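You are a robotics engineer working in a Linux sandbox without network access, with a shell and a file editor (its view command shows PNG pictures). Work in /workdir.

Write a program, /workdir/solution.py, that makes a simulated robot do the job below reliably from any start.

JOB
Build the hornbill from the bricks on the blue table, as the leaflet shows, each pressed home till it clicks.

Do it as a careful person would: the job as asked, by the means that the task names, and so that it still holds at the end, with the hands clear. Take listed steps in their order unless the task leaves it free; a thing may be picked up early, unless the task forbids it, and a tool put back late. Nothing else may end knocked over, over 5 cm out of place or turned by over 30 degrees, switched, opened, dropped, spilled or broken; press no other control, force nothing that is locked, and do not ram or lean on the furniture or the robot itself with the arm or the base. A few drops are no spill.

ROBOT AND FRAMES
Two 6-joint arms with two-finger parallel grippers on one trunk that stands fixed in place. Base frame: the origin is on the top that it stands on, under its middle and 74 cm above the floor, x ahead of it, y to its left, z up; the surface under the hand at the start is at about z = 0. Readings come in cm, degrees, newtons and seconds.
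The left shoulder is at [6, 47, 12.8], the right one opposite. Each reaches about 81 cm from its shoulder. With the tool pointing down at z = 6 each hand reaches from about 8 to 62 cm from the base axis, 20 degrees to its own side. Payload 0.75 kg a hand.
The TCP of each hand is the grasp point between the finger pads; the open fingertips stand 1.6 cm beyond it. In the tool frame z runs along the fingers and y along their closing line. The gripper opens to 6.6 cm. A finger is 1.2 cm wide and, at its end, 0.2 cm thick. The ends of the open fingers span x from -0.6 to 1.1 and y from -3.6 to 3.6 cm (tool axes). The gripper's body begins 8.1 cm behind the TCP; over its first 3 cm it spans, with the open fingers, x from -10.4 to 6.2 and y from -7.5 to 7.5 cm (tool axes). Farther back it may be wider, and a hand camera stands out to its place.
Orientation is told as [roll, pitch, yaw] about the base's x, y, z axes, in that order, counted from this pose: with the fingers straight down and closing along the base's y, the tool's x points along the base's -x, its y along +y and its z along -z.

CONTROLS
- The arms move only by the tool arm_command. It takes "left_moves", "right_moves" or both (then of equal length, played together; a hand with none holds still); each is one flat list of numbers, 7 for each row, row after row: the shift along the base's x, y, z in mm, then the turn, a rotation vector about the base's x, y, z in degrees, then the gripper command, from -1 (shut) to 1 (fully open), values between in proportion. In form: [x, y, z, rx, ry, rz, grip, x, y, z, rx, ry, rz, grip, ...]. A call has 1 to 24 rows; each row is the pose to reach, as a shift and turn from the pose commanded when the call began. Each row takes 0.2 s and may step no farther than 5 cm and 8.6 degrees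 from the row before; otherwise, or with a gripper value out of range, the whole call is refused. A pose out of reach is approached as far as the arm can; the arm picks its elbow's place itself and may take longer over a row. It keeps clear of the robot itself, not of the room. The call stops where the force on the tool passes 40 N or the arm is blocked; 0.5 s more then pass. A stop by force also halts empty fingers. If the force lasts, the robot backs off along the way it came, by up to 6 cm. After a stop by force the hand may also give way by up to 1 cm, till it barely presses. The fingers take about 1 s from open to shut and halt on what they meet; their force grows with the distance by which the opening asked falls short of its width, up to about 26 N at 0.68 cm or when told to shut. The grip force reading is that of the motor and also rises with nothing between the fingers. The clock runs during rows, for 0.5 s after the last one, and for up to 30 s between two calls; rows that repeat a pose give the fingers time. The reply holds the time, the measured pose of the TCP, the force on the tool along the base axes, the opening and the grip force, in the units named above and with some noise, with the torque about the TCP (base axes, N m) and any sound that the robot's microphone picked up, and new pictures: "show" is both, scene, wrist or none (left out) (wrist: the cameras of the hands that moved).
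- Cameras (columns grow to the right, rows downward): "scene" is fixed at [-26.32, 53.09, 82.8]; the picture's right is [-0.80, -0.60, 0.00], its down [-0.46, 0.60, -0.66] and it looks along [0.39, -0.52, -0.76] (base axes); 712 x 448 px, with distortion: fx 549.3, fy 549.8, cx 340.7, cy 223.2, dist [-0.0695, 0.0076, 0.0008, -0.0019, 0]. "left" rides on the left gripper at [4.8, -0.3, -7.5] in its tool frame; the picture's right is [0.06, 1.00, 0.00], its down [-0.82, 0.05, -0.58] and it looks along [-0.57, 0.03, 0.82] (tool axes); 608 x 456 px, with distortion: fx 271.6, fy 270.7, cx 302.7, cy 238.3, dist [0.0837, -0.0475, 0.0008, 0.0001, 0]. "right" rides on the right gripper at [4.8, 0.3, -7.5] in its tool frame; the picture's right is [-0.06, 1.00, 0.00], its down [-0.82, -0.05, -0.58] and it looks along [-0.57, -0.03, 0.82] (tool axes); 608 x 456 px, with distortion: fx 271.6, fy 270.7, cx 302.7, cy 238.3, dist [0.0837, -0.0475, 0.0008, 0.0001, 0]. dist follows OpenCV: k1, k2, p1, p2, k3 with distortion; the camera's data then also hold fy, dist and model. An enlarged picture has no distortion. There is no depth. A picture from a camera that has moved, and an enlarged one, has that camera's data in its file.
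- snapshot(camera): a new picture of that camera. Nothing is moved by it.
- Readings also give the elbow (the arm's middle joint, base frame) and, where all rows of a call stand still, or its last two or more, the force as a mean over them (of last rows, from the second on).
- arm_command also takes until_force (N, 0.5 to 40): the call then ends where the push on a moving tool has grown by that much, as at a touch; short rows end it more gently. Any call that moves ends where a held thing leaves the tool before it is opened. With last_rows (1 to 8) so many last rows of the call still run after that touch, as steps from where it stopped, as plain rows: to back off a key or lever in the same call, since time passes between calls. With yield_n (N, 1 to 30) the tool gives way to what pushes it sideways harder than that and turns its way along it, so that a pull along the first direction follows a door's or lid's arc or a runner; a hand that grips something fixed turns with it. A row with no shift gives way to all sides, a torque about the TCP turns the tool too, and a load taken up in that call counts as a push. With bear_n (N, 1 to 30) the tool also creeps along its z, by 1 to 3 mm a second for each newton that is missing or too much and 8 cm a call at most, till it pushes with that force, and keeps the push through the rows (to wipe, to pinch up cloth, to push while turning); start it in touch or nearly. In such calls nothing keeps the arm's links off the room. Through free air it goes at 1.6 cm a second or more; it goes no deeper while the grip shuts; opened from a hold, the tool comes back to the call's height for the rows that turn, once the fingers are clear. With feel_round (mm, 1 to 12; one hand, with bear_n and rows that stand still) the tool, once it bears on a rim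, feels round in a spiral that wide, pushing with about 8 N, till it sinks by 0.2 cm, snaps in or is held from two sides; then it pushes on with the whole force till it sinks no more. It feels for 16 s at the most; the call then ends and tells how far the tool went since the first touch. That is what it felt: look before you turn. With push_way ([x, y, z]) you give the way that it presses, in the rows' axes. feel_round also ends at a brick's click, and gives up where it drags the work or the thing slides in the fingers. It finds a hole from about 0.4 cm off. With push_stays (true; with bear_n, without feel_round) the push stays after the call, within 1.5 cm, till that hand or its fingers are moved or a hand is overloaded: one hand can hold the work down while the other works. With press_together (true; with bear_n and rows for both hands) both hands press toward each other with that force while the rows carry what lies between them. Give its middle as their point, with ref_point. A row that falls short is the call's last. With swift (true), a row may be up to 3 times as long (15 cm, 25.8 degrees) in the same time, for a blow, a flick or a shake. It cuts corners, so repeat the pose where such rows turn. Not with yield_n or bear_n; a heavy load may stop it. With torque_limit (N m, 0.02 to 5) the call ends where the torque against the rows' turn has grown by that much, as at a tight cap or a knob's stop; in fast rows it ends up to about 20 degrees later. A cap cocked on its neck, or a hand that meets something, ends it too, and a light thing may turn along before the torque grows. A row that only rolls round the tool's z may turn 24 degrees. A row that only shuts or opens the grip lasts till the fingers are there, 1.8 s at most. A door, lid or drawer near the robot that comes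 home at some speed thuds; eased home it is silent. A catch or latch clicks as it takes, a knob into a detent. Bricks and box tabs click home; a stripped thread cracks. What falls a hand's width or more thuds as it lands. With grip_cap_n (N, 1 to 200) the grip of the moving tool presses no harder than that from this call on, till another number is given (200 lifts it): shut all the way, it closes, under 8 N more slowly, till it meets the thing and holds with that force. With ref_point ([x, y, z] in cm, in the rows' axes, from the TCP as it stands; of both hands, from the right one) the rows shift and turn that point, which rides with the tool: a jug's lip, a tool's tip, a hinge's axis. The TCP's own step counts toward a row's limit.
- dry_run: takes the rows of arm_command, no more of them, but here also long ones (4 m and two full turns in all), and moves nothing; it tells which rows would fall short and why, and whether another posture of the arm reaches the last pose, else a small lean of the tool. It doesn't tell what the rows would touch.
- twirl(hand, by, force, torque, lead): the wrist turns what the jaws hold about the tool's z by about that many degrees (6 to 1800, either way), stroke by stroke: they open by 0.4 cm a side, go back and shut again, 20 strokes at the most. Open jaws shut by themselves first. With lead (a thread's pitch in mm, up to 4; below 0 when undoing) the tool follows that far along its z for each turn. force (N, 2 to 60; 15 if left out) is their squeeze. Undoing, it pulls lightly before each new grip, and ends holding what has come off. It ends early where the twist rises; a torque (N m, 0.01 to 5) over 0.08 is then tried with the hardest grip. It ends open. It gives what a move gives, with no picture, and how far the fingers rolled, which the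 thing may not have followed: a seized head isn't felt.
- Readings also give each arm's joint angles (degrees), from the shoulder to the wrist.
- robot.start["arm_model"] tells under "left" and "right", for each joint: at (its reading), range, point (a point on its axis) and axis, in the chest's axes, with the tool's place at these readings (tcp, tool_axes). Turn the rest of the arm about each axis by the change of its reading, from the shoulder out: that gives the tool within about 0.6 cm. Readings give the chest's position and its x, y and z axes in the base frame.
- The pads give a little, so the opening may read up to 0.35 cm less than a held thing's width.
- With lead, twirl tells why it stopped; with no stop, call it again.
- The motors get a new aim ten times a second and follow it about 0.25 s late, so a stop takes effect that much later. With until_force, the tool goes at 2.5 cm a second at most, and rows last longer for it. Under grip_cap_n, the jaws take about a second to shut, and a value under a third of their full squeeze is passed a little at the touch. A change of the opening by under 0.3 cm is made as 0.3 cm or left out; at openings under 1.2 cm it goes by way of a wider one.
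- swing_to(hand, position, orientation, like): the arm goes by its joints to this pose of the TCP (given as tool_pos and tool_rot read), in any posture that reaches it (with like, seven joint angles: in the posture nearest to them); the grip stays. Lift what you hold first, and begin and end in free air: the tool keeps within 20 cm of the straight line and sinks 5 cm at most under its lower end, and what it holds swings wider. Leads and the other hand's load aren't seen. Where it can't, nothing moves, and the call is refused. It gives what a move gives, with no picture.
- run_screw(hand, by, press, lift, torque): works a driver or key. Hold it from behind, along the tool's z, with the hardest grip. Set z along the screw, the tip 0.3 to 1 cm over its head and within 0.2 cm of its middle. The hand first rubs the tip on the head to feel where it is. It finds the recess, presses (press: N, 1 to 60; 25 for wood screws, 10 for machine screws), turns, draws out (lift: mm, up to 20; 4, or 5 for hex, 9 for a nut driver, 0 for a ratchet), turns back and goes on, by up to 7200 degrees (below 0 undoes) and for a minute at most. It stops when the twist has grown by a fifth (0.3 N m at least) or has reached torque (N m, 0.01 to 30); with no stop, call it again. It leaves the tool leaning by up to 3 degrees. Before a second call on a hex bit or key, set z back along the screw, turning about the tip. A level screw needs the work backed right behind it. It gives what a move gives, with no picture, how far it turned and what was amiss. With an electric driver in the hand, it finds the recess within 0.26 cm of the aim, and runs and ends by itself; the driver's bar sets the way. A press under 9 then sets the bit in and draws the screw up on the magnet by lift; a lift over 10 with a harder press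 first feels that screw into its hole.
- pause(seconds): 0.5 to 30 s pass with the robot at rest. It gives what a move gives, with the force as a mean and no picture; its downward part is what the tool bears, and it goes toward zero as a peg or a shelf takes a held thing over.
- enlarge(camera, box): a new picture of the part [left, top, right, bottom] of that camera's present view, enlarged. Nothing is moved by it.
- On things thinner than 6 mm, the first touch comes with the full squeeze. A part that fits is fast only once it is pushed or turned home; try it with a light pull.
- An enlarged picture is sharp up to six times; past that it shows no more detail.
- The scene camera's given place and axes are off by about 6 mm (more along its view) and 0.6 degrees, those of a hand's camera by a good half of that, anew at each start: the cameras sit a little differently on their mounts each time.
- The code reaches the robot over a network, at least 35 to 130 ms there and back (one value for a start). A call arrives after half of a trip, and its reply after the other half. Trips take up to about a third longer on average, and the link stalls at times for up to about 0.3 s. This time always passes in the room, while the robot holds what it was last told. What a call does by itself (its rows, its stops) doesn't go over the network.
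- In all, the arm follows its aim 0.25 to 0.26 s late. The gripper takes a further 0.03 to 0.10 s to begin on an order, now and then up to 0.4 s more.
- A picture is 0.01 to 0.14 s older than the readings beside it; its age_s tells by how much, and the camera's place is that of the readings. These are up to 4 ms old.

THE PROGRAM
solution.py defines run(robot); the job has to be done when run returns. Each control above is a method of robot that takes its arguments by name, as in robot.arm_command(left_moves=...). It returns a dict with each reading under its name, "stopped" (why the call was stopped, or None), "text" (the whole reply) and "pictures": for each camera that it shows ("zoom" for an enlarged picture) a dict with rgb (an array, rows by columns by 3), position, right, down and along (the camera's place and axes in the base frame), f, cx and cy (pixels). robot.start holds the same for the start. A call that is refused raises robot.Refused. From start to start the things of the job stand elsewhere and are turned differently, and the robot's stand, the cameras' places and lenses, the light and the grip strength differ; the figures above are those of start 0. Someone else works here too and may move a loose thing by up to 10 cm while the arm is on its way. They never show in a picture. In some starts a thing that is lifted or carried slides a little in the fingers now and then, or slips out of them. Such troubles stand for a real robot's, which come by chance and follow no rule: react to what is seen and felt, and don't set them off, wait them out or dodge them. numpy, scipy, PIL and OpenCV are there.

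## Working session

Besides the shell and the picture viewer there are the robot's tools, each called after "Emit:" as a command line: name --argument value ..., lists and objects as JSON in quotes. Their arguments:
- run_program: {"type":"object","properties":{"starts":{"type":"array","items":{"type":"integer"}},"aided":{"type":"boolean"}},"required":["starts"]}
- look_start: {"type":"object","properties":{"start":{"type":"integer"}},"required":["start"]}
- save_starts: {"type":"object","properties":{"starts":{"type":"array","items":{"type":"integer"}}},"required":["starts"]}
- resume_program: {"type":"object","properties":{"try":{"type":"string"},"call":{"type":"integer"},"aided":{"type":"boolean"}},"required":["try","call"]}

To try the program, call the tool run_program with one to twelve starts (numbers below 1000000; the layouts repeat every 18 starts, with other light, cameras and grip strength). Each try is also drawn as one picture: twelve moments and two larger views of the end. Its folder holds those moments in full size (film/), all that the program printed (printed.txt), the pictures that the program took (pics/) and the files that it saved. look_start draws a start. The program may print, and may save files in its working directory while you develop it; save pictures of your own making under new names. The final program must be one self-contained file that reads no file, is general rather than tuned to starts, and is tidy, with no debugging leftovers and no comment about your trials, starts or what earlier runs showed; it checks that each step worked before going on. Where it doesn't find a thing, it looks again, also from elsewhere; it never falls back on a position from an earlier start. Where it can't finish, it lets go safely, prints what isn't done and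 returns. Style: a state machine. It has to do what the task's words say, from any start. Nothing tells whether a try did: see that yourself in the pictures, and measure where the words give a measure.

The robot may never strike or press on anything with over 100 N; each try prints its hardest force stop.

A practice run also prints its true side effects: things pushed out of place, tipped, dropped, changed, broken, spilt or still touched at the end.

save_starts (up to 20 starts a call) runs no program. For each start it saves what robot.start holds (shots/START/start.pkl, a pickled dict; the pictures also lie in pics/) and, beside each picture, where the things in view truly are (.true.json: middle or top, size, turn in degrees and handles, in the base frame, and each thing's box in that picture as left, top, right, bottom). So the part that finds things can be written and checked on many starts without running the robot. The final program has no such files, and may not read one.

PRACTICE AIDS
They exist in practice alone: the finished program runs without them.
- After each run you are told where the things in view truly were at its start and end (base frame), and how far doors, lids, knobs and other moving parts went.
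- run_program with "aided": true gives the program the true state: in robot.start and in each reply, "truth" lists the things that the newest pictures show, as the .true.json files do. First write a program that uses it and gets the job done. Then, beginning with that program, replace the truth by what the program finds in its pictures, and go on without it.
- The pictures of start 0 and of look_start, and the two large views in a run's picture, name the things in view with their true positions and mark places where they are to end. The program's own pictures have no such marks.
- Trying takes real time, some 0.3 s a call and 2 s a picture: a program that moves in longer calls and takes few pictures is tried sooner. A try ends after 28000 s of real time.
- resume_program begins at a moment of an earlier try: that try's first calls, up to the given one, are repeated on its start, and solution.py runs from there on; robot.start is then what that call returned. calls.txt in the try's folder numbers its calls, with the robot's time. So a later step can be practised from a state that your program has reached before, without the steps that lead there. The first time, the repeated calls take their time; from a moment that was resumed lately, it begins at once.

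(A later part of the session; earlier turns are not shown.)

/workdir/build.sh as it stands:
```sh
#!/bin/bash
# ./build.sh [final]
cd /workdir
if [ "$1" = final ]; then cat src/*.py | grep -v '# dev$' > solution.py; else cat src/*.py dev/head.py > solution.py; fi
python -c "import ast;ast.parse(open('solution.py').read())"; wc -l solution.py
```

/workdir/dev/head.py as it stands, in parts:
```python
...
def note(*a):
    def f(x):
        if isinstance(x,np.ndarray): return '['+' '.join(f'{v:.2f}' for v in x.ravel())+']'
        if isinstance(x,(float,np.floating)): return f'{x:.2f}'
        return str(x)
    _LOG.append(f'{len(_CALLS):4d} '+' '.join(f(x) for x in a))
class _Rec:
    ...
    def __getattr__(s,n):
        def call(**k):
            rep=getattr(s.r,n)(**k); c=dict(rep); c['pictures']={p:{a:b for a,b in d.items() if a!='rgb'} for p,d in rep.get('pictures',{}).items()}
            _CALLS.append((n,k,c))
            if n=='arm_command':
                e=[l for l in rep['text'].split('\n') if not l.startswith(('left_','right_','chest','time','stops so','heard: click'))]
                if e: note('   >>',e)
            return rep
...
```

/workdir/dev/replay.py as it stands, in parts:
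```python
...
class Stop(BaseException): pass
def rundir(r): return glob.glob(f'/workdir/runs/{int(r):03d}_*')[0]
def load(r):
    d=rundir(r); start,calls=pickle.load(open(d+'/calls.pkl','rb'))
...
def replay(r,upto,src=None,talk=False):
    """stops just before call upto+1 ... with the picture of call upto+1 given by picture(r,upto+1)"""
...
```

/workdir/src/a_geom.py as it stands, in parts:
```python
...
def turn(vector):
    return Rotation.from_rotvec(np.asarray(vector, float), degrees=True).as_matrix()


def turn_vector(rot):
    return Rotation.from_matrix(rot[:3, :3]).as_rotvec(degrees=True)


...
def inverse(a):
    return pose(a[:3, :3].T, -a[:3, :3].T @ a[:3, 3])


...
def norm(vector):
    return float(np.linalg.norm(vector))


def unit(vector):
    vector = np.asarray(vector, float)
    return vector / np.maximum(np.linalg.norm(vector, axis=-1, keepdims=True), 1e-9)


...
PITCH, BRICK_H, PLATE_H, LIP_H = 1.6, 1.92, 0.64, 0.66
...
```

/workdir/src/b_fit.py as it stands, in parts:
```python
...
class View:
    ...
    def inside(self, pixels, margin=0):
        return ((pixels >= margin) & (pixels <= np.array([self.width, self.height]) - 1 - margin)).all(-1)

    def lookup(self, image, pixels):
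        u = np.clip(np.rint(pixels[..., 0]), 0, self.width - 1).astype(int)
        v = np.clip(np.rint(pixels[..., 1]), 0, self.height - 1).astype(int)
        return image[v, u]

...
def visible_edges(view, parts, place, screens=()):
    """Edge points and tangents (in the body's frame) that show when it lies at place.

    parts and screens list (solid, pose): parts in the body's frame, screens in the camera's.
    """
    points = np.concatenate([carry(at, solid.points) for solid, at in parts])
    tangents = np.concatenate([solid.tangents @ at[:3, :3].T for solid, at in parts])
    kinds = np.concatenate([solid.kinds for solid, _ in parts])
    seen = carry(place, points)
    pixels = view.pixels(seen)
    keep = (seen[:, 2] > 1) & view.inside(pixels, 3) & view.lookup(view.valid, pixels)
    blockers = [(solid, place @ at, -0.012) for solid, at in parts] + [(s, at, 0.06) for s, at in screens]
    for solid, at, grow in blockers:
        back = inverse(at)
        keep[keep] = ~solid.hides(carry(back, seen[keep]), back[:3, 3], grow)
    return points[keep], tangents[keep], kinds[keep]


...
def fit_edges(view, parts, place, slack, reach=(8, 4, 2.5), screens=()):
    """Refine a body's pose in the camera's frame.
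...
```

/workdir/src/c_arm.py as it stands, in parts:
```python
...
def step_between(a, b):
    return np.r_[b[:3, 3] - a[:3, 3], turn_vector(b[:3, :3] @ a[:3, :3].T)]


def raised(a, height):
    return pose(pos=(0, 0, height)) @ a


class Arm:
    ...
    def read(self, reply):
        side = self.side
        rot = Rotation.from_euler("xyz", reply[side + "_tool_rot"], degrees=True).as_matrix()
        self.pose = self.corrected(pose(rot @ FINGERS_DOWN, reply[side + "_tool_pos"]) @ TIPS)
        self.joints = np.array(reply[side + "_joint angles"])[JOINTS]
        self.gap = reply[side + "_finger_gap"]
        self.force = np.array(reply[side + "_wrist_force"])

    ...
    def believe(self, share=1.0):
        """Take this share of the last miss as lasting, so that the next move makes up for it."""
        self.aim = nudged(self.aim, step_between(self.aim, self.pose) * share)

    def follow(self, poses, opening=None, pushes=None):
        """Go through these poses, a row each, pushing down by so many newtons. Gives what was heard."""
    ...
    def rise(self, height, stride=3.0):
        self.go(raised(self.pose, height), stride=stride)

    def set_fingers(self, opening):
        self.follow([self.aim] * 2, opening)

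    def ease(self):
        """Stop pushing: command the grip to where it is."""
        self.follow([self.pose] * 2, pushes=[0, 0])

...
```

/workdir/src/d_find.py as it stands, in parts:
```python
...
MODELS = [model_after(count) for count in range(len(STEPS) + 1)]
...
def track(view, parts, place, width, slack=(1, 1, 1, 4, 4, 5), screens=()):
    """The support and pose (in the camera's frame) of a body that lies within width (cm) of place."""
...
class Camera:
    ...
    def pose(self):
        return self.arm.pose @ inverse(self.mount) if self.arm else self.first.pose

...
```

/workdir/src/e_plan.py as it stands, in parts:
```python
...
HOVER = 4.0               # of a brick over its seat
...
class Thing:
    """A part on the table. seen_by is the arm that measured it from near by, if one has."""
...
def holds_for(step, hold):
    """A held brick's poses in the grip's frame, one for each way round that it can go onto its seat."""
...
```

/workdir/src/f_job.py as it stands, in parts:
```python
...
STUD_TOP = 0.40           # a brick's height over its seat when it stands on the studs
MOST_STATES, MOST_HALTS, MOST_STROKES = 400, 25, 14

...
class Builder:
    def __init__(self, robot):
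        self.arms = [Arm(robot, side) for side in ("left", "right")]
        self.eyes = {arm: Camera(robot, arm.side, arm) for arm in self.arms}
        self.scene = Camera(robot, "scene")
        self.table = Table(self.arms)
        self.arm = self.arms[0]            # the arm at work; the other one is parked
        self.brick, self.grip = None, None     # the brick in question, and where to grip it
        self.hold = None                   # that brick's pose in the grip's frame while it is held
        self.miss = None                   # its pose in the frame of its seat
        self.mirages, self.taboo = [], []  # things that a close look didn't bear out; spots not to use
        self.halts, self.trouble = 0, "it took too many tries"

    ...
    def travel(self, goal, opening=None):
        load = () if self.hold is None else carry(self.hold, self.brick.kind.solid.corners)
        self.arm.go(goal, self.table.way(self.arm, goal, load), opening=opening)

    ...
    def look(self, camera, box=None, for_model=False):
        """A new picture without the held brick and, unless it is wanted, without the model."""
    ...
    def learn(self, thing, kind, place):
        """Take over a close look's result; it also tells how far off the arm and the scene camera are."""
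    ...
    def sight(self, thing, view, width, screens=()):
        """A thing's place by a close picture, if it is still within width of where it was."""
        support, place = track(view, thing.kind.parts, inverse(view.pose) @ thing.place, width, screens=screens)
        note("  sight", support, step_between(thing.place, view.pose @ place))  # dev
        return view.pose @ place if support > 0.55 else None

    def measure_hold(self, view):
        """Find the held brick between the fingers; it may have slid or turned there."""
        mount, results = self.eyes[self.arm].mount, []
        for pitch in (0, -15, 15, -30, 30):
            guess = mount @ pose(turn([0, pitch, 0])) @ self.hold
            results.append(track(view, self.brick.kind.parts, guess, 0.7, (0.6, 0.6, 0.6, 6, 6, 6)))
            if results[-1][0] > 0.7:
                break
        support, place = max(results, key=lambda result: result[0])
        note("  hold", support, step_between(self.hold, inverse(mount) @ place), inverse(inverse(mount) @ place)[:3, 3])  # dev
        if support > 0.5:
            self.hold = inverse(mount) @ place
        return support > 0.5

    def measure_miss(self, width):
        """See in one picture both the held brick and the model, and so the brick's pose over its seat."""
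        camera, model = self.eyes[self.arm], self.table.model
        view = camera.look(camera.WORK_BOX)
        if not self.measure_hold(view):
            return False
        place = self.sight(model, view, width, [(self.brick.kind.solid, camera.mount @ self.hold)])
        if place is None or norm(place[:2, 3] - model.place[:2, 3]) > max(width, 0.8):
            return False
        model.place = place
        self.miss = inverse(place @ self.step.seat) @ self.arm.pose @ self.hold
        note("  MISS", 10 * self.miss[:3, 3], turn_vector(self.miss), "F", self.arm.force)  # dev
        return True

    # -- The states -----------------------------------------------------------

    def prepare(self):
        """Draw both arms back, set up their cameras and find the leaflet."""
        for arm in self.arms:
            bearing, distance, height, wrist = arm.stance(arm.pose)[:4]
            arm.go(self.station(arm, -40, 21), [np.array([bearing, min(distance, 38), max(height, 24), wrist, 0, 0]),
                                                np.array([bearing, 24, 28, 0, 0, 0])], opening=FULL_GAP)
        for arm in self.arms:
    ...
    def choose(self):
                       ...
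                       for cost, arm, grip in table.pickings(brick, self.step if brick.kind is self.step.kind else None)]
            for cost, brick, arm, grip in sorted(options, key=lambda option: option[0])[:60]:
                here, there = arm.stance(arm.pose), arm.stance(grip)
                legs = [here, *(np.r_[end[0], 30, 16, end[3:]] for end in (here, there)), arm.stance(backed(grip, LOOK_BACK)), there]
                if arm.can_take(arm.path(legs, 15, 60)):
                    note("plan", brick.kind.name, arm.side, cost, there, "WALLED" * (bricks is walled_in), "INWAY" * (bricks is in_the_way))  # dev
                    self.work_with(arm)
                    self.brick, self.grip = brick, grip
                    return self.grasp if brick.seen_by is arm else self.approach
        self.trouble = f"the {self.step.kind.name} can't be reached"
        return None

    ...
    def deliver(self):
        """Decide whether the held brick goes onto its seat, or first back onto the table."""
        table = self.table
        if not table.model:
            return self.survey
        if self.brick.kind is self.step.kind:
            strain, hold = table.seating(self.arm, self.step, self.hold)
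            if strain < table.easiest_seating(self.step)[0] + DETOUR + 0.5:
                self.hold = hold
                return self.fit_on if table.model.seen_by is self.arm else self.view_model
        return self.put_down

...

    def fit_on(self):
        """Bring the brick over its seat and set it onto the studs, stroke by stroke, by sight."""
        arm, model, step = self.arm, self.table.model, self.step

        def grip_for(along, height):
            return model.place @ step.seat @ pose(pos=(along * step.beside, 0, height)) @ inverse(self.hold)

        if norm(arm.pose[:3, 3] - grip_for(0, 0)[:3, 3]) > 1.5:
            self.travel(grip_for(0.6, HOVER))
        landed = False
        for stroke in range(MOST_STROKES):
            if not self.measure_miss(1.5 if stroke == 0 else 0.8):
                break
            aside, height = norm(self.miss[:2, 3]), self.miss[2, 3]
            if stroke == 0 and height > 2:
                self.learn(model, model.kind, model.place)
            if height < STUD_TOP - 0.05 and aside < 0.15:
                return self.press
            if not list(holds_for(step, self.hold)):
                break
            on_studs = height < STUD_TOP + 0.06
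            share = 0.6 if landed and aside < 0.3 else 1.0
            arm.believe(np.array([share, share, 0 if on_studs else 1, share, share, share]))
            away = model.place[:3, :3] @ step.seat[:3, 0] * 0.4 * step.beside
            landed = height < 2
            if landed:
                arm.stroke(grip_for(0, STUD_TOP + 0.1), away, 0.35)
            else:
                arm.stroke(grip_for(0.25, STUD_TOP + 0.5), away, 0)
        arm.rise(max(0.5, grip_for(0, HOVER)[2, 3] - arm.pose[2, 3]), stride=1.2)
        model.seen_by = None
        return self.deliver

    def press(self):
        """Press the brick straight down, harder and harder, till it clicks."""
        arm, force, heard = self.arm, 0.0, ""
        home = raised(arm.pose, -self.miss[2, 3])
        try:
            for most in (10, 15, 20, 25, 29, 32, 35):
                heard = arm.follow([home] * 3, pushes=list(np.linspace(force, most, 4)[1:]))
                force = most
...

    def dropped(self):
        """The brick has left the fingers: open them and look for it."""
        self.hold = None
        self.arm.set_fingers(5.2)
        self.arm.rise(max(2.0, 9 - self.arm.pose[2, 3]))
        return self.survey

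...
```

View /workdir/v/a.png

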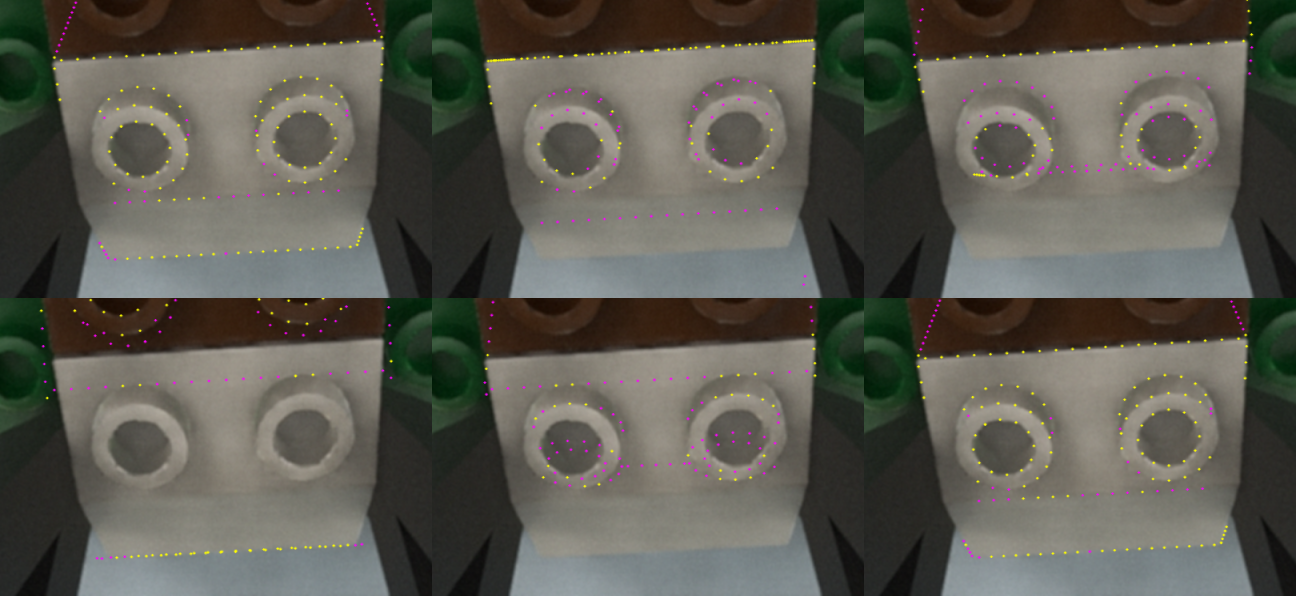

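```bash
cd /workdir && python - <<'E'
import re
def sub(f,a,b,c=1):
    s=open(f).read(); assert s.count(a)>=1,(f,a); open(f,'w').write(s.replace(a,b) if c==0 else s.replace(a,b,c))
sub('src/b_fit.py','''    keep = (seen[:, 2] > 1) & view.inside(pixels, 3) & view.lookup(view.valid, pixels)
''','''    end_on = np.abs((unit(seen) * (tangents @ place[:3, :3].T)).sum(1)) > 0.95
    keep = (seen[:, 2] > 1) & ~end_on & view.inside(pixels, 3) & view.lookup(view.valid, pixels)
''')
s=open('src/f_job.py').read()
a=s.index('    def measure_hold('); b=s.index('    # -- The states')
s=s[:a]+'''    def measure_hold(self, view):
        """Find the held brick between the fingers; it may have slid or turned there."""
        mount, model, results = self.eyes[self.arm].mount, self.table.model, []
        screens = [(solid, inverse(view.pose) @ model.place @ seat) for solid, seat in model.kind.parts[1:]] if model else []
        for pitch in (0, -15, 15, -30, 30):
            guess = mount @ pose(turn([0, pitch, 0])) @ self.hold
            support, place = track(view, self.brick.kind.parts, guess, 0.7, (0.6, 0.6, 0.6, 6, 6, 6), screens)
            change = step_between(self.hold, inverse(mount) @ place)
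            results.append((support - 0.004 * norm(change[3:]), support, inverse(mount) @ place))
            if support > 0.75 or (support > 0.55 and norm(change[:3]) < 0.15 and norm(change[3:]) < 2):
                break
        _, support, hold = max(results, key=lambda result: result[0])
        note("  hold", support, step_between(self.hold, hold), inverse(hold)[:3, 3])  # dev
        if support > 0.5:
            self.hold = hold
        return support > 0.5

    def measure_miss(self, width):
        """See in one picture both the held brick and the model, and so the brick's pose over its seat."""
        camera, model = self.eyes[self.arm], self.table.model
        view = camera.look(camera.WORK_BOX)
        if not self.measure_hold(view):
            return False
        place = self.sight(model, view, width, [(self.brick.kind.solid, camera.mount @ self.hold)])
        if place is None or norm(place[:2, 3] - model.place[:2, 3]) > max(width, 0.8):
            return False
        model.place = place
        self.miss = inverse(place @ self.step.seat) @ self.arm.pose @ self.hold
        note("  MISS", 10 * self.miss[:3, 3], turn_vector(self.miss), "F", self.arm.force, "lag", 10 * step_between(self.arm.aim, self.arm.pose)[:3])  # dev
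        return True

'''+s[b:]
a=s.index('    def fit_on('); b=s.index('    def dropped(')
s=s[:a]+'''    def fit_on(self):
        """Bring the brick over its seat and set it onto the studs, stroke by stroke, by sight."""
        arm, model, step = self.arm, self.table.model, self.step

        def grip_for(along, height):
            return model.place @ step.seat @ pose(pos=(along * step.beside, 0, height)) @ inverse(self.hold)

        if norm(arm.pose[:3, 3] - grip_for(0, 0)[:3, 3]) > 1.5:
            self.travel(grip_for(0.8, HOVER))
        landed = False
        for stroke in range(MOST_STROKES):
            if not self.measure_miss(1.5 if stroke == 0 else 0.8):
                break
            aside, height = norm(self.miss[:2, 3]), self.miss[2, 3]
            if stroke == 0 and height > 2:
                self.learn(model, model.kind, model.place)
            if height < STUD_TOP - 0.05 and aside < 0.15:
                return self.press
            if not list(holds_for(step, self.hold)):
                break
            on_neighbour = step.beside and self.miss[0, 3] < 0 and BRICK_H - 0.2 < height < BRICK_H + STUD_TOP + 0.2
            touching = on_neighbour or height < STUD_TOP + 0.06
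            share = 0.6 if landed and aside < 0.3 else 1.0
            arm.believe(np.array([share, share, 0 if touching else 1, share, share, share]))
            away = model.place[:3, :3] @ step.seat[:3, 0] * 0.4 * step.beside
            landed = height < 1.6
            if landed:
                arm.stroke(grip_for(0, STUD_TOP + 0.1), away, 0.3)
            else:
                arm.stroke(grip_for(0.5, STUD_TOP + 0.5), away, 0)
        arm.rise(max(0.5, grip_for(0, HOVER)[2, 3] - arm.pose[2, 3]), stride=1.2)
        model.seen_by = None
        return self.deliver

    def push_home(self, home):
        """Push straight down toward this pose of the grip, harder and harder. Tells whether it clicked."""
        force, heard = 0.0, ""
        try:
            for most in PUSHES:
                heard = self.arm.follow([home] * 3, pushes=list(np.linspace(force, most, 4)[1:]))
                force = most
                note("  push", most, self.arm.force, self.arm.pose[2, 3] - home[2, 3], heard)  # dev
                if "click" in heard:
                    break
            self.arm.ease()
        except Halted as halt:
            note("  HALT", halt)  # dev
            heard = str(halt)
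        return "click" in heard

    def press(self):
        """Press the held brick home."""
        self.clicked = self.push_home(raised(self.arm.pose, -self.miss[2, 3]))
        seen = self.measure_miss(0.8)
        if self.clicked or (seen and self.miss[2, 3] < STUD_TOP - 0.05):
            return self.release
        return self.fit_on

    def release(self):
        """Let go and draw back."""
        self.hold = None
        self.arm.set_fingers(5.0)
        self.arm.rise(3.2, stride=1.0)
        return self.inspect

    def inspect(self):
        """See whether the brick sits home."""
        arm, table, step, camera = self.arm, self.table, self.step, self.eyes[self.arm]
        model, brick = table.model, self.brick
        view = camera.look(camera.WORK_BOX)
        whole = self.sight(Thing(MODELS[table.built + 1], model.place), view, 0.9)
        if whole is not None:
            seat = inverse(view.pose) @ whole @ step.seat
            place, support = fit_edges(view, brick.kind.parts, seat, (0.1, 0.1, 0.3, 1, 1, 1), (8, 5, 3, 2),
                                       [(solid, inverse(view.pose) @ whole @ at) for solid, at in model.kind.parts[1:]])
            rest = fit_edges(view, model.kind.parts, inverse(view.pose) @ whole, (0.3, 0.3, 0.3, 1, 1, 1), (6, 3, 2),
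                             [(brick.kind.solid, place)])[0]
            miss = inverse(rest @ step.seat) @ place
            note("  HOME", support.mean(), 10 * miss[:3, 3], turn_vector(miss), self.clicked)  # dev
            table.built += 1
            model.kind, model.place = MODELS[table.built], whole
            return self.choose
        self.trouble = "lost"
        return None

'''+s[b:]
s=s.replace('''MOST_STATES,''','''PUSHES = (10, 15, 20, 25, 29, 32, 35, 39)
MOST_STATES,''',1)
s=s.replace('''        self.miss = None                   # its pose in the frame of its seat
''','''        self.miss, self.clicked = None, False     # its pose in the frame of its seat; whether it has clicked
''')
open('src/f_job.py','w').write(s)
sub('dev/head.py',"'stops so','heard: click'","'stops so','heard: click','left joints allow','right joints allow'")
E
./build.sh
```

```text
1560 solution.py
```

Emit:
run_program --starts '[0,4,7,9]'

```text
start 0: the program ran to its end; ended at 2311 s after 2213 calls; force stops 0; side effects: none; picture: runs/018_start0/film.png
truly, at the start (base frame, cm): green base plate middle [28.7, -2.1, 0.5], turned -145.0 degrees; brown two-by-four brick middle [38.6, -30.2, 1.2], turned -21.0 degrees; white two-by-two sloped brick middle [1.9, -10.5, 1.2], turned -38.0 degrees; white two-by-three brick middle [12.4, -9.3, 1.2], turned -148.0 degrees; black two-by-two sloped brick middle [9.3, 9.8, 1.2], turned -13.0 degrees; black two-by-two brick middle [2.1, 28.0, 1.2], turned 93.0 degrees; black two-by-two sloped brick middle [20.7, 30.6, 1.2], turned 0.0 degrees; black two-by-two brick middle [22.6, -25.5, 1.2], turned 52.0 degrees; yellow two-by-three sloped brick middle [28.3, 13.9, 1.2], turned -34.0 degrees; red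 two-by-two sloped brick middle [17.3, 1.5, 1.2], turned -65.0 degrees; leaflet middle [55.6, -4.7, 13.3], turned -90.0 degrees
truly, at the end (base frame, cm): green base plate middle [28.5, -2.4, 0.5], turned -144.0 degrees; brown two-by-four brick middle [28.5, -2.4, 1.8], turned -144.0 degrees; white two-by-two sloped brick middle [24.6, -5.3, 1.8], turned -144.0 degrees; white two-by-three brick middle [29.1, -1.9, 3.7], turned -143.0 degrees; black two-by-two sloped brick middle [10.1, 2.0, 0.6], turned 68.0 degrees; black two-by-two brick middle [2.1, 28.0, 1.2], turned 93.0 degrees; black two-by-two sloped brick middle [47.6, 42.7, 1.6], turned 85.0 degrees; black two-by-two brick middle [22.6, -25.5, 1.2], turned 52.0 degrees; yellow two-by-three sloped brick middle [30.9, 15.2, 1.2], turned -71.0 degrees; red two-by-two sloped brick middle [17.3, 1.5, 1.2], turned -65.0 degrees
Not done: the black 2x2 slope wasn't found. Still to go on: black 2x2 slope, black 2x2 brick, black 2x2 slope, black 2x2 brick, yellow 2x3 slope, red 2x2 slope
real 2739 cpu 256 strokes 15 halts 3

start 4: the program ran to its end; ended at 1622 s after 2070 calls; force stops 0; side effects: none; picture: runs/018_start4/film.png
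truly, at the start (base frame, cm): green base plate middle [22.9, -11.5, 0.5], turned -110.0 degrees; brown two-by-four brick middle [33.6, -15.6, 1.2], turned 72.0 degrees; white two-by-two sloped brick middle [29.8, 1.0, 1.2], turned -139.0 degrees; white two-by-three brick middle [27.7, -40.0, 1.2], turned 31.0 degrees; black two-by-two sloped brick middle [19.0, 11.2, 1.2], turned 5.0 degrees; black two-by-two brick middle [22.1, 2.0, 1.2], turned 145.0 degrees; black two-by-two sloped brick middle [30.4, 12.0, 1.2], turned -51.0 degrees; black two-by-two brick middle [21.6, -33.0, 1.2], turned -25.0 degrees; yellow two-by-three sloped brick middle [5.1, -11.1, 1.2], turned 15.0 degrees; red two-by-two sloped brick middle [8.0, 26.3, 1.2], turned 12.0 degrees; leaflet middle [50.2, -4.7, 13.3], turned -90.0 degrees
truly, at the end (base frame, cm): green base plate middle [22.5, -12.9, 0.5], turned -107.0 degrees; brown two-by-four brick middle [22.5, -12.9, 1.8], turned 73.0 degrees; white two-by-two sloped brick middle [21.0, -17.5, 1.8], turned -107.0 degrees; white two-by-three brick middle [22.7, -12.1, 3.7], turned 73.0 degrees; black two-by-two sloped brick middle [21.5, -15.9, 3.7], turned -107.0 degrees; black two-by-two brick middle [22.9, -11.3, 5.7], turned 163.0 degrees; black two-by-two sloped brick middle [25.7, 1.4, 1.2], turned -64.0 degrees; black two-by-two brick middle [21.6, -33.0, 1.2], turned -25.0 degrees; yellow two-by-three sloped brick middle [5.1, -11.1, 1.2], turned 15.0 degrees; red two-by-two sloped brick middle [8.0, 26.3, 1.2], turned 12.0 degrees
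Not done: stopped in row 4 (left hand): the held thing left the tool; the commanded pose is now the measured one. Still to go on: black 2x2 slope, black 2x2 brick, yellow 2x3 slope, red 2x2 slope
real 1988 cpu 116 strokes 29 halts 2

start 7: the program ran to its end; ended at 941 s after 1206 calls; force stops 0; side effects: none; picture: runs/018_start7/film.png
truly, at the start (base frame, cm): green base plate middle [17.3, -11.1, 0.5], turned -125.0 degrees; brown two-by-four brick middle [34.5, -17.2, 1.2], turned -148.0 degrees; white two-by-two sloped brick middle [39.4, 5.8, 1.2], turned 105.0 degrees; white two-by-three brick middle [29.3, -5.6, 1.2], turned 16.0 degrees; black two-by-two sloped brick middle [35.4, 29.0, 1.2], turned -127.0 degrees; black two-by-two brick middle [35.7, 11.3, 1.2], turned 169.0 degrees; black two-by-two sloped brick middle [17.9, 2.7, 1.2], turned 85.0 degrees; black two-by-two brick middle [34.7, -26.0, 1.2], turned 156.0 degrees; yellow two-by-three sloped brick middle [3.1, -19.7, 1.2], turned 138.0 degrees; red two-by-two sloped brick middle [32.8, 16.8, 1.2], turned 159.0 degrees; leaflet middle [61.9, 5.3, 13.3], turned -88.0 degrees
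truly, at the end (base frame, cm): green base plate middle [17.2, -11.6, 0.5], turned -124.0 degrees; brown two-by-four brick middle [17.2, -11.6, 1.8], turned -124.0 degrees; white two-by-two sloped brick middle [26.3, 3.8, 1.2], turned 143.0 degrees; white two-by-three brick middle [29.3, -5.6, 1.2], turned 16.0 degrees; black two-by-two sloped brick middle [35.4, 29.0, 1.2], turned -127.0 degrees; black two-by-two brick middle [35.7, 11.3, 1.2], turned 169.0 degrees; black two-by-two sloped brick middle [17.9, 2.7, 1.2], turned 85.0 degrees; black two-by-two brick middle [34.7, -26.0, 1.2], turned 156.0 degrees; yellow two-by-three sloped brick middle [3.1, -19.7, 1.2], turned 138.0 degrees; red two-by-two sloped brick middle [32.8, 16.8, 1.2], turned 159.0 degrees; leaflet middle [61.9, 5.3, 13.3], turned -88.0 degrees
The hand couldn't get clear: there is no clear way
Not done: the white 2x2 slope can't be reached. Still to go on: white 2x2 slope, white 2x3 brick, black 2x2 slope, black 2x2 brick, black 2x2 slope, black 2x2 brick, yellow 2x3 slope, red 2x2 slope
real 1217 cpu 70 strokes 10 halts 0

start 9: the program ran to its end; ended at 1839 s after 1411 calls; force stops 0; side effects: none; picture: runs/018_start9/film.png
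truly, at the start (base frame, cm): green base plate middle [39.3, -6.1, 0.5], turned 123.0 degrees; brown two-by-four brick middle [23.3, -19.8, 1.2], turned 108.0 degrees; white two-by-two sloped brick middle [17.4, -0.4, 1.2], turned -141.0 degrees; white two-by-three brick middle [40.1, -23.0, 1.2], turned 174.0 degrees; black two-by-two sloped brick middle [19.1, 8.4, 1.2], turned -75.0 degrees; black two-by-two brick middle [26.2, 12.7, 1.2], turned 8.0 degrees; black two-by-two sloped brick middle [27.2, -3.1, 1.2], turned -95.0 degrees; black two-by-two brick middle [18.3, -29.1, 1.2], turned -126.0 degrees; yellow two-by-three sloped brick middle [28.8, 2.4, 1.2], turned 178.0 degrees; red two-by-two sloped brick middle [32.6, 25.1, 1.2], turned 73.0 degrees; leaflet middle [62.2, 6.5, 13.3], turned -92.0 degrees
truly, at the end (base frame, cm): green base plate middle [38.4, -6.7, 0.5], turned 122.0 degrees; brown two-by-four brick middle [39.2, -8.1, 1.8], turned 122.0 degrees; white two-by-two sloped brick middle [41.7, -12.2, 1.8], turned -58.0 degrees; white two-by-three brick middle [38.8, -7.4, 3.7], turned 122.0 degrees; black two-by-two sloped brick middle [19.1, 8.4, 1.2], turned -75.0 degrees; black two-by-two brick middle [26.2, 12.7, 1.2], turned 8.0 degrees; black two-by-two sloped brick middle [33.3, -23.7, 1.2], turned -138.0 degrees; black two-by-two brick middle [18.3, -29.1, 1.2], turned -126.0 degrees; yellow two-by-three sloped brick middle [28.8, 2.4, 1.2], turned 178.0 degrees; red two-by-two sloped brick middle [32.6, 25.1, 1.2], turned 73.0 degrees
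Not done: it took too many tries. Still to go on: black 2x2 slope, black 2x2 brick, black 2x2 slope, black 2x2 brick, yellow 2x3 slope, red 2x2 slope
real 2606 cpu 180 strokes 28 halts 0
```

```bash
cd /workdir && cat > dev/sum.py <<'E'
"""sum.py RUN START [lo hi]: compact log"""
import sys,glob,re
d=glob.glob(f'/workdir/runs/{int(sys.argv[1]):03d}_start{sys.argv[2]}')[0]
lo,hi=(int(sys.argv[3]),int(sys.argv[4])) if len(sys.argv)>4 else (0,10**9)
out=[];cur='';strokes=0
short={'prepare':'prep','survey':'SURV','choose':'','approach':'app','grasp':'gr','deliver':'','view_model':'vm','fit_on':'fit','press':'pr','release':'','inspect':'','put_down':'PUT','dropped':'DROP','recover':'REC'}
built=None;plan=''
for l in open(d+'/log.txt'):
    m=re.match(r'\s*(\d+) (.*)',l)
    if not m: out.append(l.rstrip()); continue
    n,t=int(m[1]),m[2].strip()
    if not lo<=n<=hi: continue
    w=t.split()
    if w[0]=='state':
        if w[3]!=built: out.append(cur); cur=f'[{n}] step {int(w[3])+1}:'; built=w[3]
        s=short.get(w[1],w[1])
        if s: cur+=f' {s}'+(f'@{n}' if s.isupper() else '')
    elif w[0]=='plan':
        p=w[1][:3]+w[2]+w[3][0]+'/'+w[4][0].upper()+('W' if 'WALLED' in t else '')+('I' if 'INWAY' in t else '')
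        if p!=plan: cur+=f' <{p} {w[5]}>'
        plan=p
    elif w[0]=='MISS': cur+='.'
    elif w[0]=='push' and 'click' in t: cur+=f' click{w[1]}'
    elif w[0]=='HALT': cur+=f' HALT@{n}('+t[5:].replace('stopped in ','').replace('; the commanded pose is now the measured one','')[:60].strip()+')'
    elif w[0]=='HOME': cur+=' H'+t[5:].replace(' True','')
out.append(cur)
for o in out:
    if o: print(o if len(o)<700 else o[:500]+' …… '+o[-150:])
E
for s in 0 4 7 9; do echo == $s; python dev/sum.py 18 $s; done
```

```text
== 0
[0] step 1: prep SURV@6 <bro2x4b/R 0.50> app gr vm fit. PUT@57 gr vm fit... pr click35. H0.84 [-0.05 -0.07 0.08] [-0.55 -0.09 0.12]
[96] step 2: <whi2x2s/R 1.34> app gr fit..... pr click15. H0.87 [0.08 0.03 0.43] [-0.15 -0.70 -0.05]
[129] step 3: <whi2x3b/R 0.50> app gr fit... pr click25. H0.84 [-0.20 0.10 0.33] [-0.54 -0.14 0.19]
[159] step 4: <bla2x2s/L 1.15> app gr vm SURV@182 vm SURV@197 HALT@199(thud row 21 (left hand): the held thing left the tool) DROP@199 SURV@201 app gr vm SURV@240 vm SURV@255 vm SURV@270 vm SURV@285 vm HALT@295(thud row 16 (left hand): the held thing left the tool) DROP@295 SURV@297 app gr vm SURV@452 vm SURV@534 vm SURV@618 HALT@647(thud row 6 (left hand): the held thing left the tool) DROP@647 SURV@649 <bla2x2s/R 6.71> app gr app gr app gr app gr app gr app SURV@843 <bla2x2s/L 6.43> app gr app …… > app SURV@1724 <bla2x2s/L 6.26> app gr app gr app gr app gr app gr app gr app SURV@1816 <bla2x2b/R 0.50> app SURV@1956 <bla2x2s/L 0.77> app SURV@2089
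== 4
[0] step 1: prep SURV@7 <bro2x4b/R 0.50> app gr vm fit....... pr click32. H0.84 [0.13 -0.13 -0.27] [-0.47 -0.23 0.13]
[87] step 2: <whi2x2s/R 0.73> app gr fit.... pr click32. H0.87 [-0.01 0.05 0.43] [-0.08 0.42 0.07]
[122] step 3: <whi2x3b/R 0.50> app gr fit.... pr click32. H0.88 [-0.34 -0.02 0.33] [0.10 0.19 0.14]
[155] step 4: <bla2x2s/L 4.80> HALT@186(there is no clear way) REC@186 app gr PUT@205 gr PUT@227 gr PUT@250 gr PUT@268 gr PUT@287 gr PUT@307 gr PUT@331 gr PUT@349 gr PUT@372 gr PUT@392 gr PUT@412 gr PUT@436 gr PUT@454 gr PUT@474 gr PUT@495 gr PUT@513 gr PUT@536 gr PUT@559 gr PUT@579 gr PUT@601 gr PUT@620 gr PUT@641 gr PUT@664 gr PUT@682 gr PUT@701 gr PUT@725 gr PUT@745 gr PUT@768 gr PUT@786 gr PUT@804 gr PUT@825 gr PUT@848 gr PUT@871 gr PUT@894 gr PUT@917 gr PUT@937 gr PUT@957 gr PUT@980 gr PUT@ …… left hand): the held thing left the tool) DROP@1900 SURV@1902 <bla2x2s/R 0.80> app gr fit...... pr click29. H0.95 [-0.32 -0.03 -0.75] [0.30 0.06 0.10]
[1950] step 5: <bla2x2b/R 0.50> app gr PUT@1968 gr fit... pr click20. H0.86 [0.04 -0.11 -0.36] [-0.31 0.32 0.11]
[2004] step 6: <bla2x2s/L 4.80> app gr PUT@2021 gr PUT@2040 gr
== 7
[0] step 1: prep SURV@7 <bro2x4b/R 0.50> app gr vm fit......... pr click35. H0.85 [0.22 -0.10 -0.37] [-0.38 -0.39 0.20]
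[86] step 2: <whi2x2s/L 5.07> app gr PUT@103 gr PUT@122 gr PUT@146 gr PUT@168 gr PUT@189 gr PUT@212 gr PUT@233 gr PUT@252 gr PUT@273 gr PUT@298 gr PUT@321 gr PUT@340 gr PUT@360 gr PUT@380 gr PUT@404 gr PUT@424 gr PUT@443 gr PUT@463 gr PUT@482 gr PUT@501 gr PUT@522 gr PUT@546 gr PUT@570 gr PUT@594 gr PUT@618 gr PUT@638 gr PUT@658 gr PUT@677 gr PUT@696 gr PUT@717 gr PUT@738 gr PUT@761 gr PUT@780 gr PUT@799 gr PUT@820 gr PUT@841 gr PUT@860 gr PUT@879 gr PUT@899 gr PUT@919 gr PUT@941 gr PUT@966 gr PUT@987 gr PUT@1008 gr PUT@1027 gr PUT@1048 gr PUT@1072 gr PUT@1091 gr PUT@1111
== 9
[0] step 1: prep SURV@7 <bro2x4b/R 0.50> app gr vm SURV@42 vm SURV@56 vm SURV@70 vm SURV@84 vm fit.... pr click25. H0.82 [0.00 -0.02 -0.09] [0.05 -0.04 0.10]
[114] step 2: <whi2x2s/R 0.50> app gr fit.............. vm SURV@166 vm fit... pr click15. H0.86 [0.21 -0.01 -0.09] [-0.02 -0.19 0.10]
[238] step 3: <whi2x3b/R 0.50> app gr fit.... pr click20. H0.89 [-0.14 0.14 -0.00] [0.12 0.11 0.10]
[274] step 4: <bla2x2s/R 0.75> app gr fit vm SURV@298 vm SURV@312 vm SURV@325 vm SURV@338 vm SURV@351 vm SURV@364 vm SURV@377 vm SURV@390 vm SURV@403 vm SURV@416 vm SURV@429 vm SURV@442 vm SURV@455 vm SURV@468 vm SURV@481 vm SURV@494 vm SURV@507 vm SURV@520 vm SURV@533 vm SURV@546 vm SURV@559 vm SURV@572 vm SURV@585 vm SURV@598 vm SURV@611 vm SURV@624 vm SURV@637 vm SURV@650 vm SURV@663 vm SURV@676 vm SURV@689 vm SURV@702 vm SURV@715 vm SURV@728 vm SURV@741 vm SURV@754 vm SURV@767 vm SURV@780 vm …… RV@1248 vm SURV@1261 vm SURV@1274 vm SURV@1287 vm SURV@1300 vm SURV@1313 vm SURV@1326 vm SURV@1339 vm SURV@1352 vm SURV@1365 vm SURV@1378 vm SURV@1391
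```

```bash
cd /workdir && sed -n '/^  8[6-9] \|^  9[0-9] \|^ 1[0-4][0-9] /p' runs/018_start7/log.txt | cut -c1-170 | head -70; echo; awk '$1>=159 && $1<=201' runs/018_start0/log.txt | cut -c1-170
```

```text
  86   sight 0.86 [0.04 -0.00 -0.06 0.55 -0.07 -0.01]
  86   HOME 0.85 [0.22 -0.10 -0.37] [-0.38 -0.39 0.20] True
  86 state choose right 1
  87 plan white 2x2 slope left 5.07 [-50.98 54.23 0.75 -24.03 0.00 0.00]  
  90 state approach left 1
  94 seen left white 2x2 slope 0.85 [39.55 5.18 -0.21] 103.35 1.90
  94 learn white 2x2 slope [-0.80 0.24 -1.62] lean [-1.01 1.61 0.00] 0.19
  94 state choose left 1
  95 plan white 2x2 slope left 4.17 [-51.48 53.54 0.75 -25.15 -0.00 -0.00]  
  95 state grasp left 1
  98   sight 0.78 [-0.02 -0.04 0.09 0.36 -0.15 -0.18]
  98 learn white 2x2 slope [-0.04 -0.06 -0.18] lean [-1.35 1.42 0.00] 0.10
  98   off [0.11 0.20 -3.26]
 100   sight 0.75 [-0.01 -0.03 -0.02 -0.04 -0.03 -0.16]
 100 learn white 2x2 slope [-0.01 -0.03 -0.16] lean [-1.35 1.48 0.00] 0.12
 100   off [0.01 0.03 -0.05]
 101   gap 3.05
 103   hold 0.72 [-0.02 0.06 -0.01 0.02 0.14 0.82] [-0.13 0.00 0.69]
 103 state deliver left 1
 103 state put_down left 1
 103 spot cost 0.27
 106   hold 0.65 [-0.00 -0.00 -0.00 0.07 -0.03 0.02] [-0.13 0.00 0.69]
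 108   down 0.33 [0.30 -0.50 9.70]
 111 state choose left 1
 114 plan white 2x2 slope left 4.00 [-65.44 48.20 0.75 6.11 0.00 0.00]  
 114 state grasp left 1
 117   sight 0.82 [-0.00 -0.09 0.02 -0.20 0.06 -0.23]
 117 learn white 2x2 slope [0.00 -0.07 -0.23] lean [-1.22 1.64 0.00] 0.10
 117   off [-0.19 0.19 -3.45]
 119   sight 0.73 [-0.03 -0.01 -0.03 0.29 -0.11 0.08]
 119 learn white 2x2 slope [-0.03 -0.02 0.08] lean [-1.44 1.42 0.00] 0.14
 119   off [0.11 -0.17 -0.12]
 120   gap 3.05
 122   hold 0.65 [0.00 -0.17 -0.04 0.23 0.05 0.43] [-0.00 0.01 0.69]
 122 state deliver left 1
 122 state put_down left 1
 122 spot cost 0.20
 125   hold 0.63 [-0.01 -0.00 -0.00 0.08 -0.19 0.04] [0.00 0.00 0.69]
 127   down 0.34 [-1.90 2.20 8.90]
 130 state choose left 1
 133 plan white 2x2 slope left 4.00 [-65.05 48.20 0.75 6.09 0.00 0.00]  
 133 state grasp left 1
 136   sight 0.79 [-0.04 -0.05 0.02 -0.15 0.17 0.07]
 136 learn white 2x2 slope [-0.03 -0.04 0.07] lean [-1.23 1.48 0.00] 0.12
 136   off [-0.20 0.43 -3.42]
 138   sight 0.73 [0.01 -0.01 -0.01 0.16 -0.48 0.28]
 138 learn white 2x2 slope [0.00 -0.01 0.28] lean [-1.74 1.53 0.00] 0.13
 138   off [0.17 -0.24 -0.04]
 140   sight 0.72 [-0.01 0.02 -0.01 -0.27 0.70 -0.35]
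 140 learn white 2x2 slope [0.00 0.02 -0.35] lean [-0.99 1.48 0.00] 0.14
 140   off [0.11 0.47 0.00]
 142   sight 0.75 [0.02 -0.02 0.06 0.16 -0.56 0.20]
 142 learn white 2x2 slope [0.01 -0.02 0.20] lean [-1.56 1.56 0.00] 0.08
 142   off [-0.25 -0.55 0.08]
 144   gap 3.06
 146   hold 0.69 [0.11 0.61 0.40 -0.99 2.95 -1.48] [0.14 0.00 1.06]
 146 state deliver left 1
 146 state put_down left 1
 146 spot cost 0.25
 149   hold 0.76 [-0.00 0.00 0.00 0.02 -0.09 -0.07] [0.14 0.00 1.06]

 159   sight 0.84 [-0.10 0.08 -0.11 0.30 -0.13 -0.01]
 159   HOME 0.84 [-0.20 0.10 0.33] [-0.54 -0.14 0.19] True
 159 state choose right 3
 160 plan black 2x2 slope left 1.15 [-52.27 23.71 0.75 52.92 0.00 0.00]  
 163 state approach left 3
 166 seen left black 2x2 slope 0.80 [20.53 30.64 -0.19] -1.45 0.88
 166 learn black 2x2 slope [-0.03 2.47 -2.09] lean [0.86 -0.18 0.00] 0.18
 166 state choose left 3
 167 plan black 2x2 slope left 0.35 [-48.35 21.79 0.75 46.91 0.00 0.00]  
 167 state grasp left 3
 170   sight 0.86 [-0.00 -0.05 0.08 -0.00 -0.50 0.43]
 170 learn black 2x2 slope [-0.04 -0.05 0.43] lean [0.48 0.15 0.00] 0.10
 170   off [0.17 -0.05 -3.33]
 172   sight 0.89 [0.07 0.15 0.01 0.05 -0.07 0.24]
 172 learn black 2x2 slope [0.07 0.14 0.24] lean [0.39 0.16 0.00] 0.09
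 172   off [0.06 0.05 -0.05]
 173   gap 3.06
 175   hold 0.91 [0.01 0.07 0.00 0.08 -0.07 -0.47] [-0.23 -0.00 0.71]
 175 state deliver left 3
 175 state view_model left 3
 180 seen left green base plate 0.12 [26.41 -3.51 0.63] 47.00 2.93
 182 seen left green base plate 0.12 [26.34 -3.55 0.94] 48.52 2.99
 182 state survey left 3
 187 seen scene green base plate 0.81 [28.47 -1.70 1.07] 36.87 1.19
 188 seen scene white 2x3 brick 0.06 [-0.36 1.17 2.20] 89.11 3.06
 190 state choose left 3
 190 state deliver left 3
 190 state view_model left 3
 195 seen left green base plate 0.35 [28.04 -2.47 0.06] 36.92 5.63
 197 seen left green base plate 0.28 [27.50 -2.92 -0.16] 34.71 0.05
 197 state survey left 3
 199    >> ['heard: thud', 'stopped in row 21 (left hand): the held thing left the tool; the commanded pose is now the measured one']
 199 HALT thud stopped in row 21 (left hand): the held thing left the tool; the commanded pose is now the measured one
 199 state dropped left 3
 201 state survey left 3
```

```bash
cd /workdir && awk '$1>=30 && $1<=58' runs/018_start9/log.txt | cut -c1-170; awk '$1>=283 && $1<=312' runs/018_start9/log.txt | cut -c1-170; python dev/replay.py 18_start9 v/a.png 3 400 36-42 2>&1 | tail -1
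```

```text
  31   sight 0.87 [-0.02 0.02 0.01 0.31 -0.00 0.06]
  31 learn brown 2x4 brick [-0.02 0.02 0.06] lean [0.57 -0.50 0.00] -0.05
  31   off [0.23 0.15 0.00]
  33   sight 0.69 [-0.06 0.13 -0.08 3.05 0.35 0.42]
  33 learn brown 2x4 brick [-0.05 0.08 0.42] lean [-1.37 1.87 0.00] 0.03
  33   off [-0.10 -0.03 -0.02]
  34   gap 3.06
  36   hold 0.89 [0.15 -0.13 -0.05 -0.51 3.18 1.12] [0.39 0.01 0.74]
  36 state deliver right 0
  36 state view_model right 0
  40 seen right green base plate 0.24 [40.07 -7.85 -0.27] 122.32 2.92
  42 seen right green base plate 0.22 [40.15 -7.75 -0.38] 121.13 2.23
  42 state survey right 0
  47 seen scene green base plate 0.66 [39.22 -6.06 1.38] 123.20 1.34
  48 seen scene white 2x2 slope 0.11 [28.57 38.36 0.10] 39.90 2.40
  49 state choose right 0
  49 state deliver right 0
  49 state view_model right 0
  54 seen right green base plate 0.25 [40.15 -7.80 -0.25] 122.86 5.29
  56 seen right green base plate 0.22 [40.26 -7.68 -0.48] 121.97 1.83
  56 state survey right 0
 284   sight 0.90 [0.02 -0.00 -0.02 -0.00 -0.11 0.06]
 284 learn black 2x2 slope [0.01 -0.00 0.06] lean [0.96 -0.50 0.00] -0.04
 284   off [-0.02 -0.07 -0.48]
 286   sight 0.88 [-0.03 0.02 -0.01 0.09 0.05 0.02]
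 286 learn black 2x2 slope [-0.03 0.02 0.02] lean [0.88 -0.44 0.00] -0.03
 286   off [0.03 -0.01 0.05]
 287   gap 3.09
 289   hold 0.81 [-0.01 0.07 0.01 -0.24 -0.15 -0.36] [0.07 -0.01 0.43]
 289 state deliver right 3
 289 state fit_on right 3
 292   hold 0.88 [-0.00 -0.01 0.01 0.12 -0.05 0.01] [0.08 -0.02 0.44]
 292   sight 0.52 [0.05 0.02 -0.03 -0.56 -0.05 0.14]
 293 state deliver right 3
 293 state view_model right 3
 296 seen right green base plate 0.19 [36.62 -7.69 0.41] 139.36 5.74
 298 seen right green base plate 0.18 [36.56 -7.71 0.59] 139.92 5.57
 298 state survey right 3
 303 seen scene green base plate 0.50 [38.07 -7.02 1.56] 121.42 1.08
 304 seen scene white 2x2 slope 0.10 [28.32 37.64 -0.02] -52.76 0.94
 305 seen scene white 2x2 slope 0.78 [41.83 -12.62 1.48] -58.70 1.76
 306 state choose right 3
 306 state deliver right 3
 306 state view_model right 3
 310 seen right green base plate 0.27 [37.96 -7.11 -0.05] 129.49 2.92
 312 seen right green base plate 0.24 [37.82 -7.18 -0.29] 128.56 3.27
 312 state survey right 3
ValueError: invalid literal for int() with base 10: '18_start9'
```

```bash
cd /workdir && python - <<'E'
s=open('dev/replay.py').read()
s=s.replace("def rundir(r): return glob.glob(f'/workdir/runs/{int(r):03d}_*')[0]","def rundir(r):\n    a=str(r).split('/'); return glob.glob(f'/workdir/runs/{int(a[0]):03d}_start'+(a[1] if len(a)>1 else '*'))[0]")
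open('dev/replay.py','w').write(s)
E
python dev/replay.py 18/9 v/a.png 3 400 33 40 41 292 296 297; python dev/replay.py 18/0 v/b.png 3 400 180 181 195; python -c "
import cv2,numpy as np
cv2.imwrite('v/a.png',np.vstack([cv2.imread('v/a.png'),cv2.imread('v/b.png')]))"
```

```text
(no output)
```

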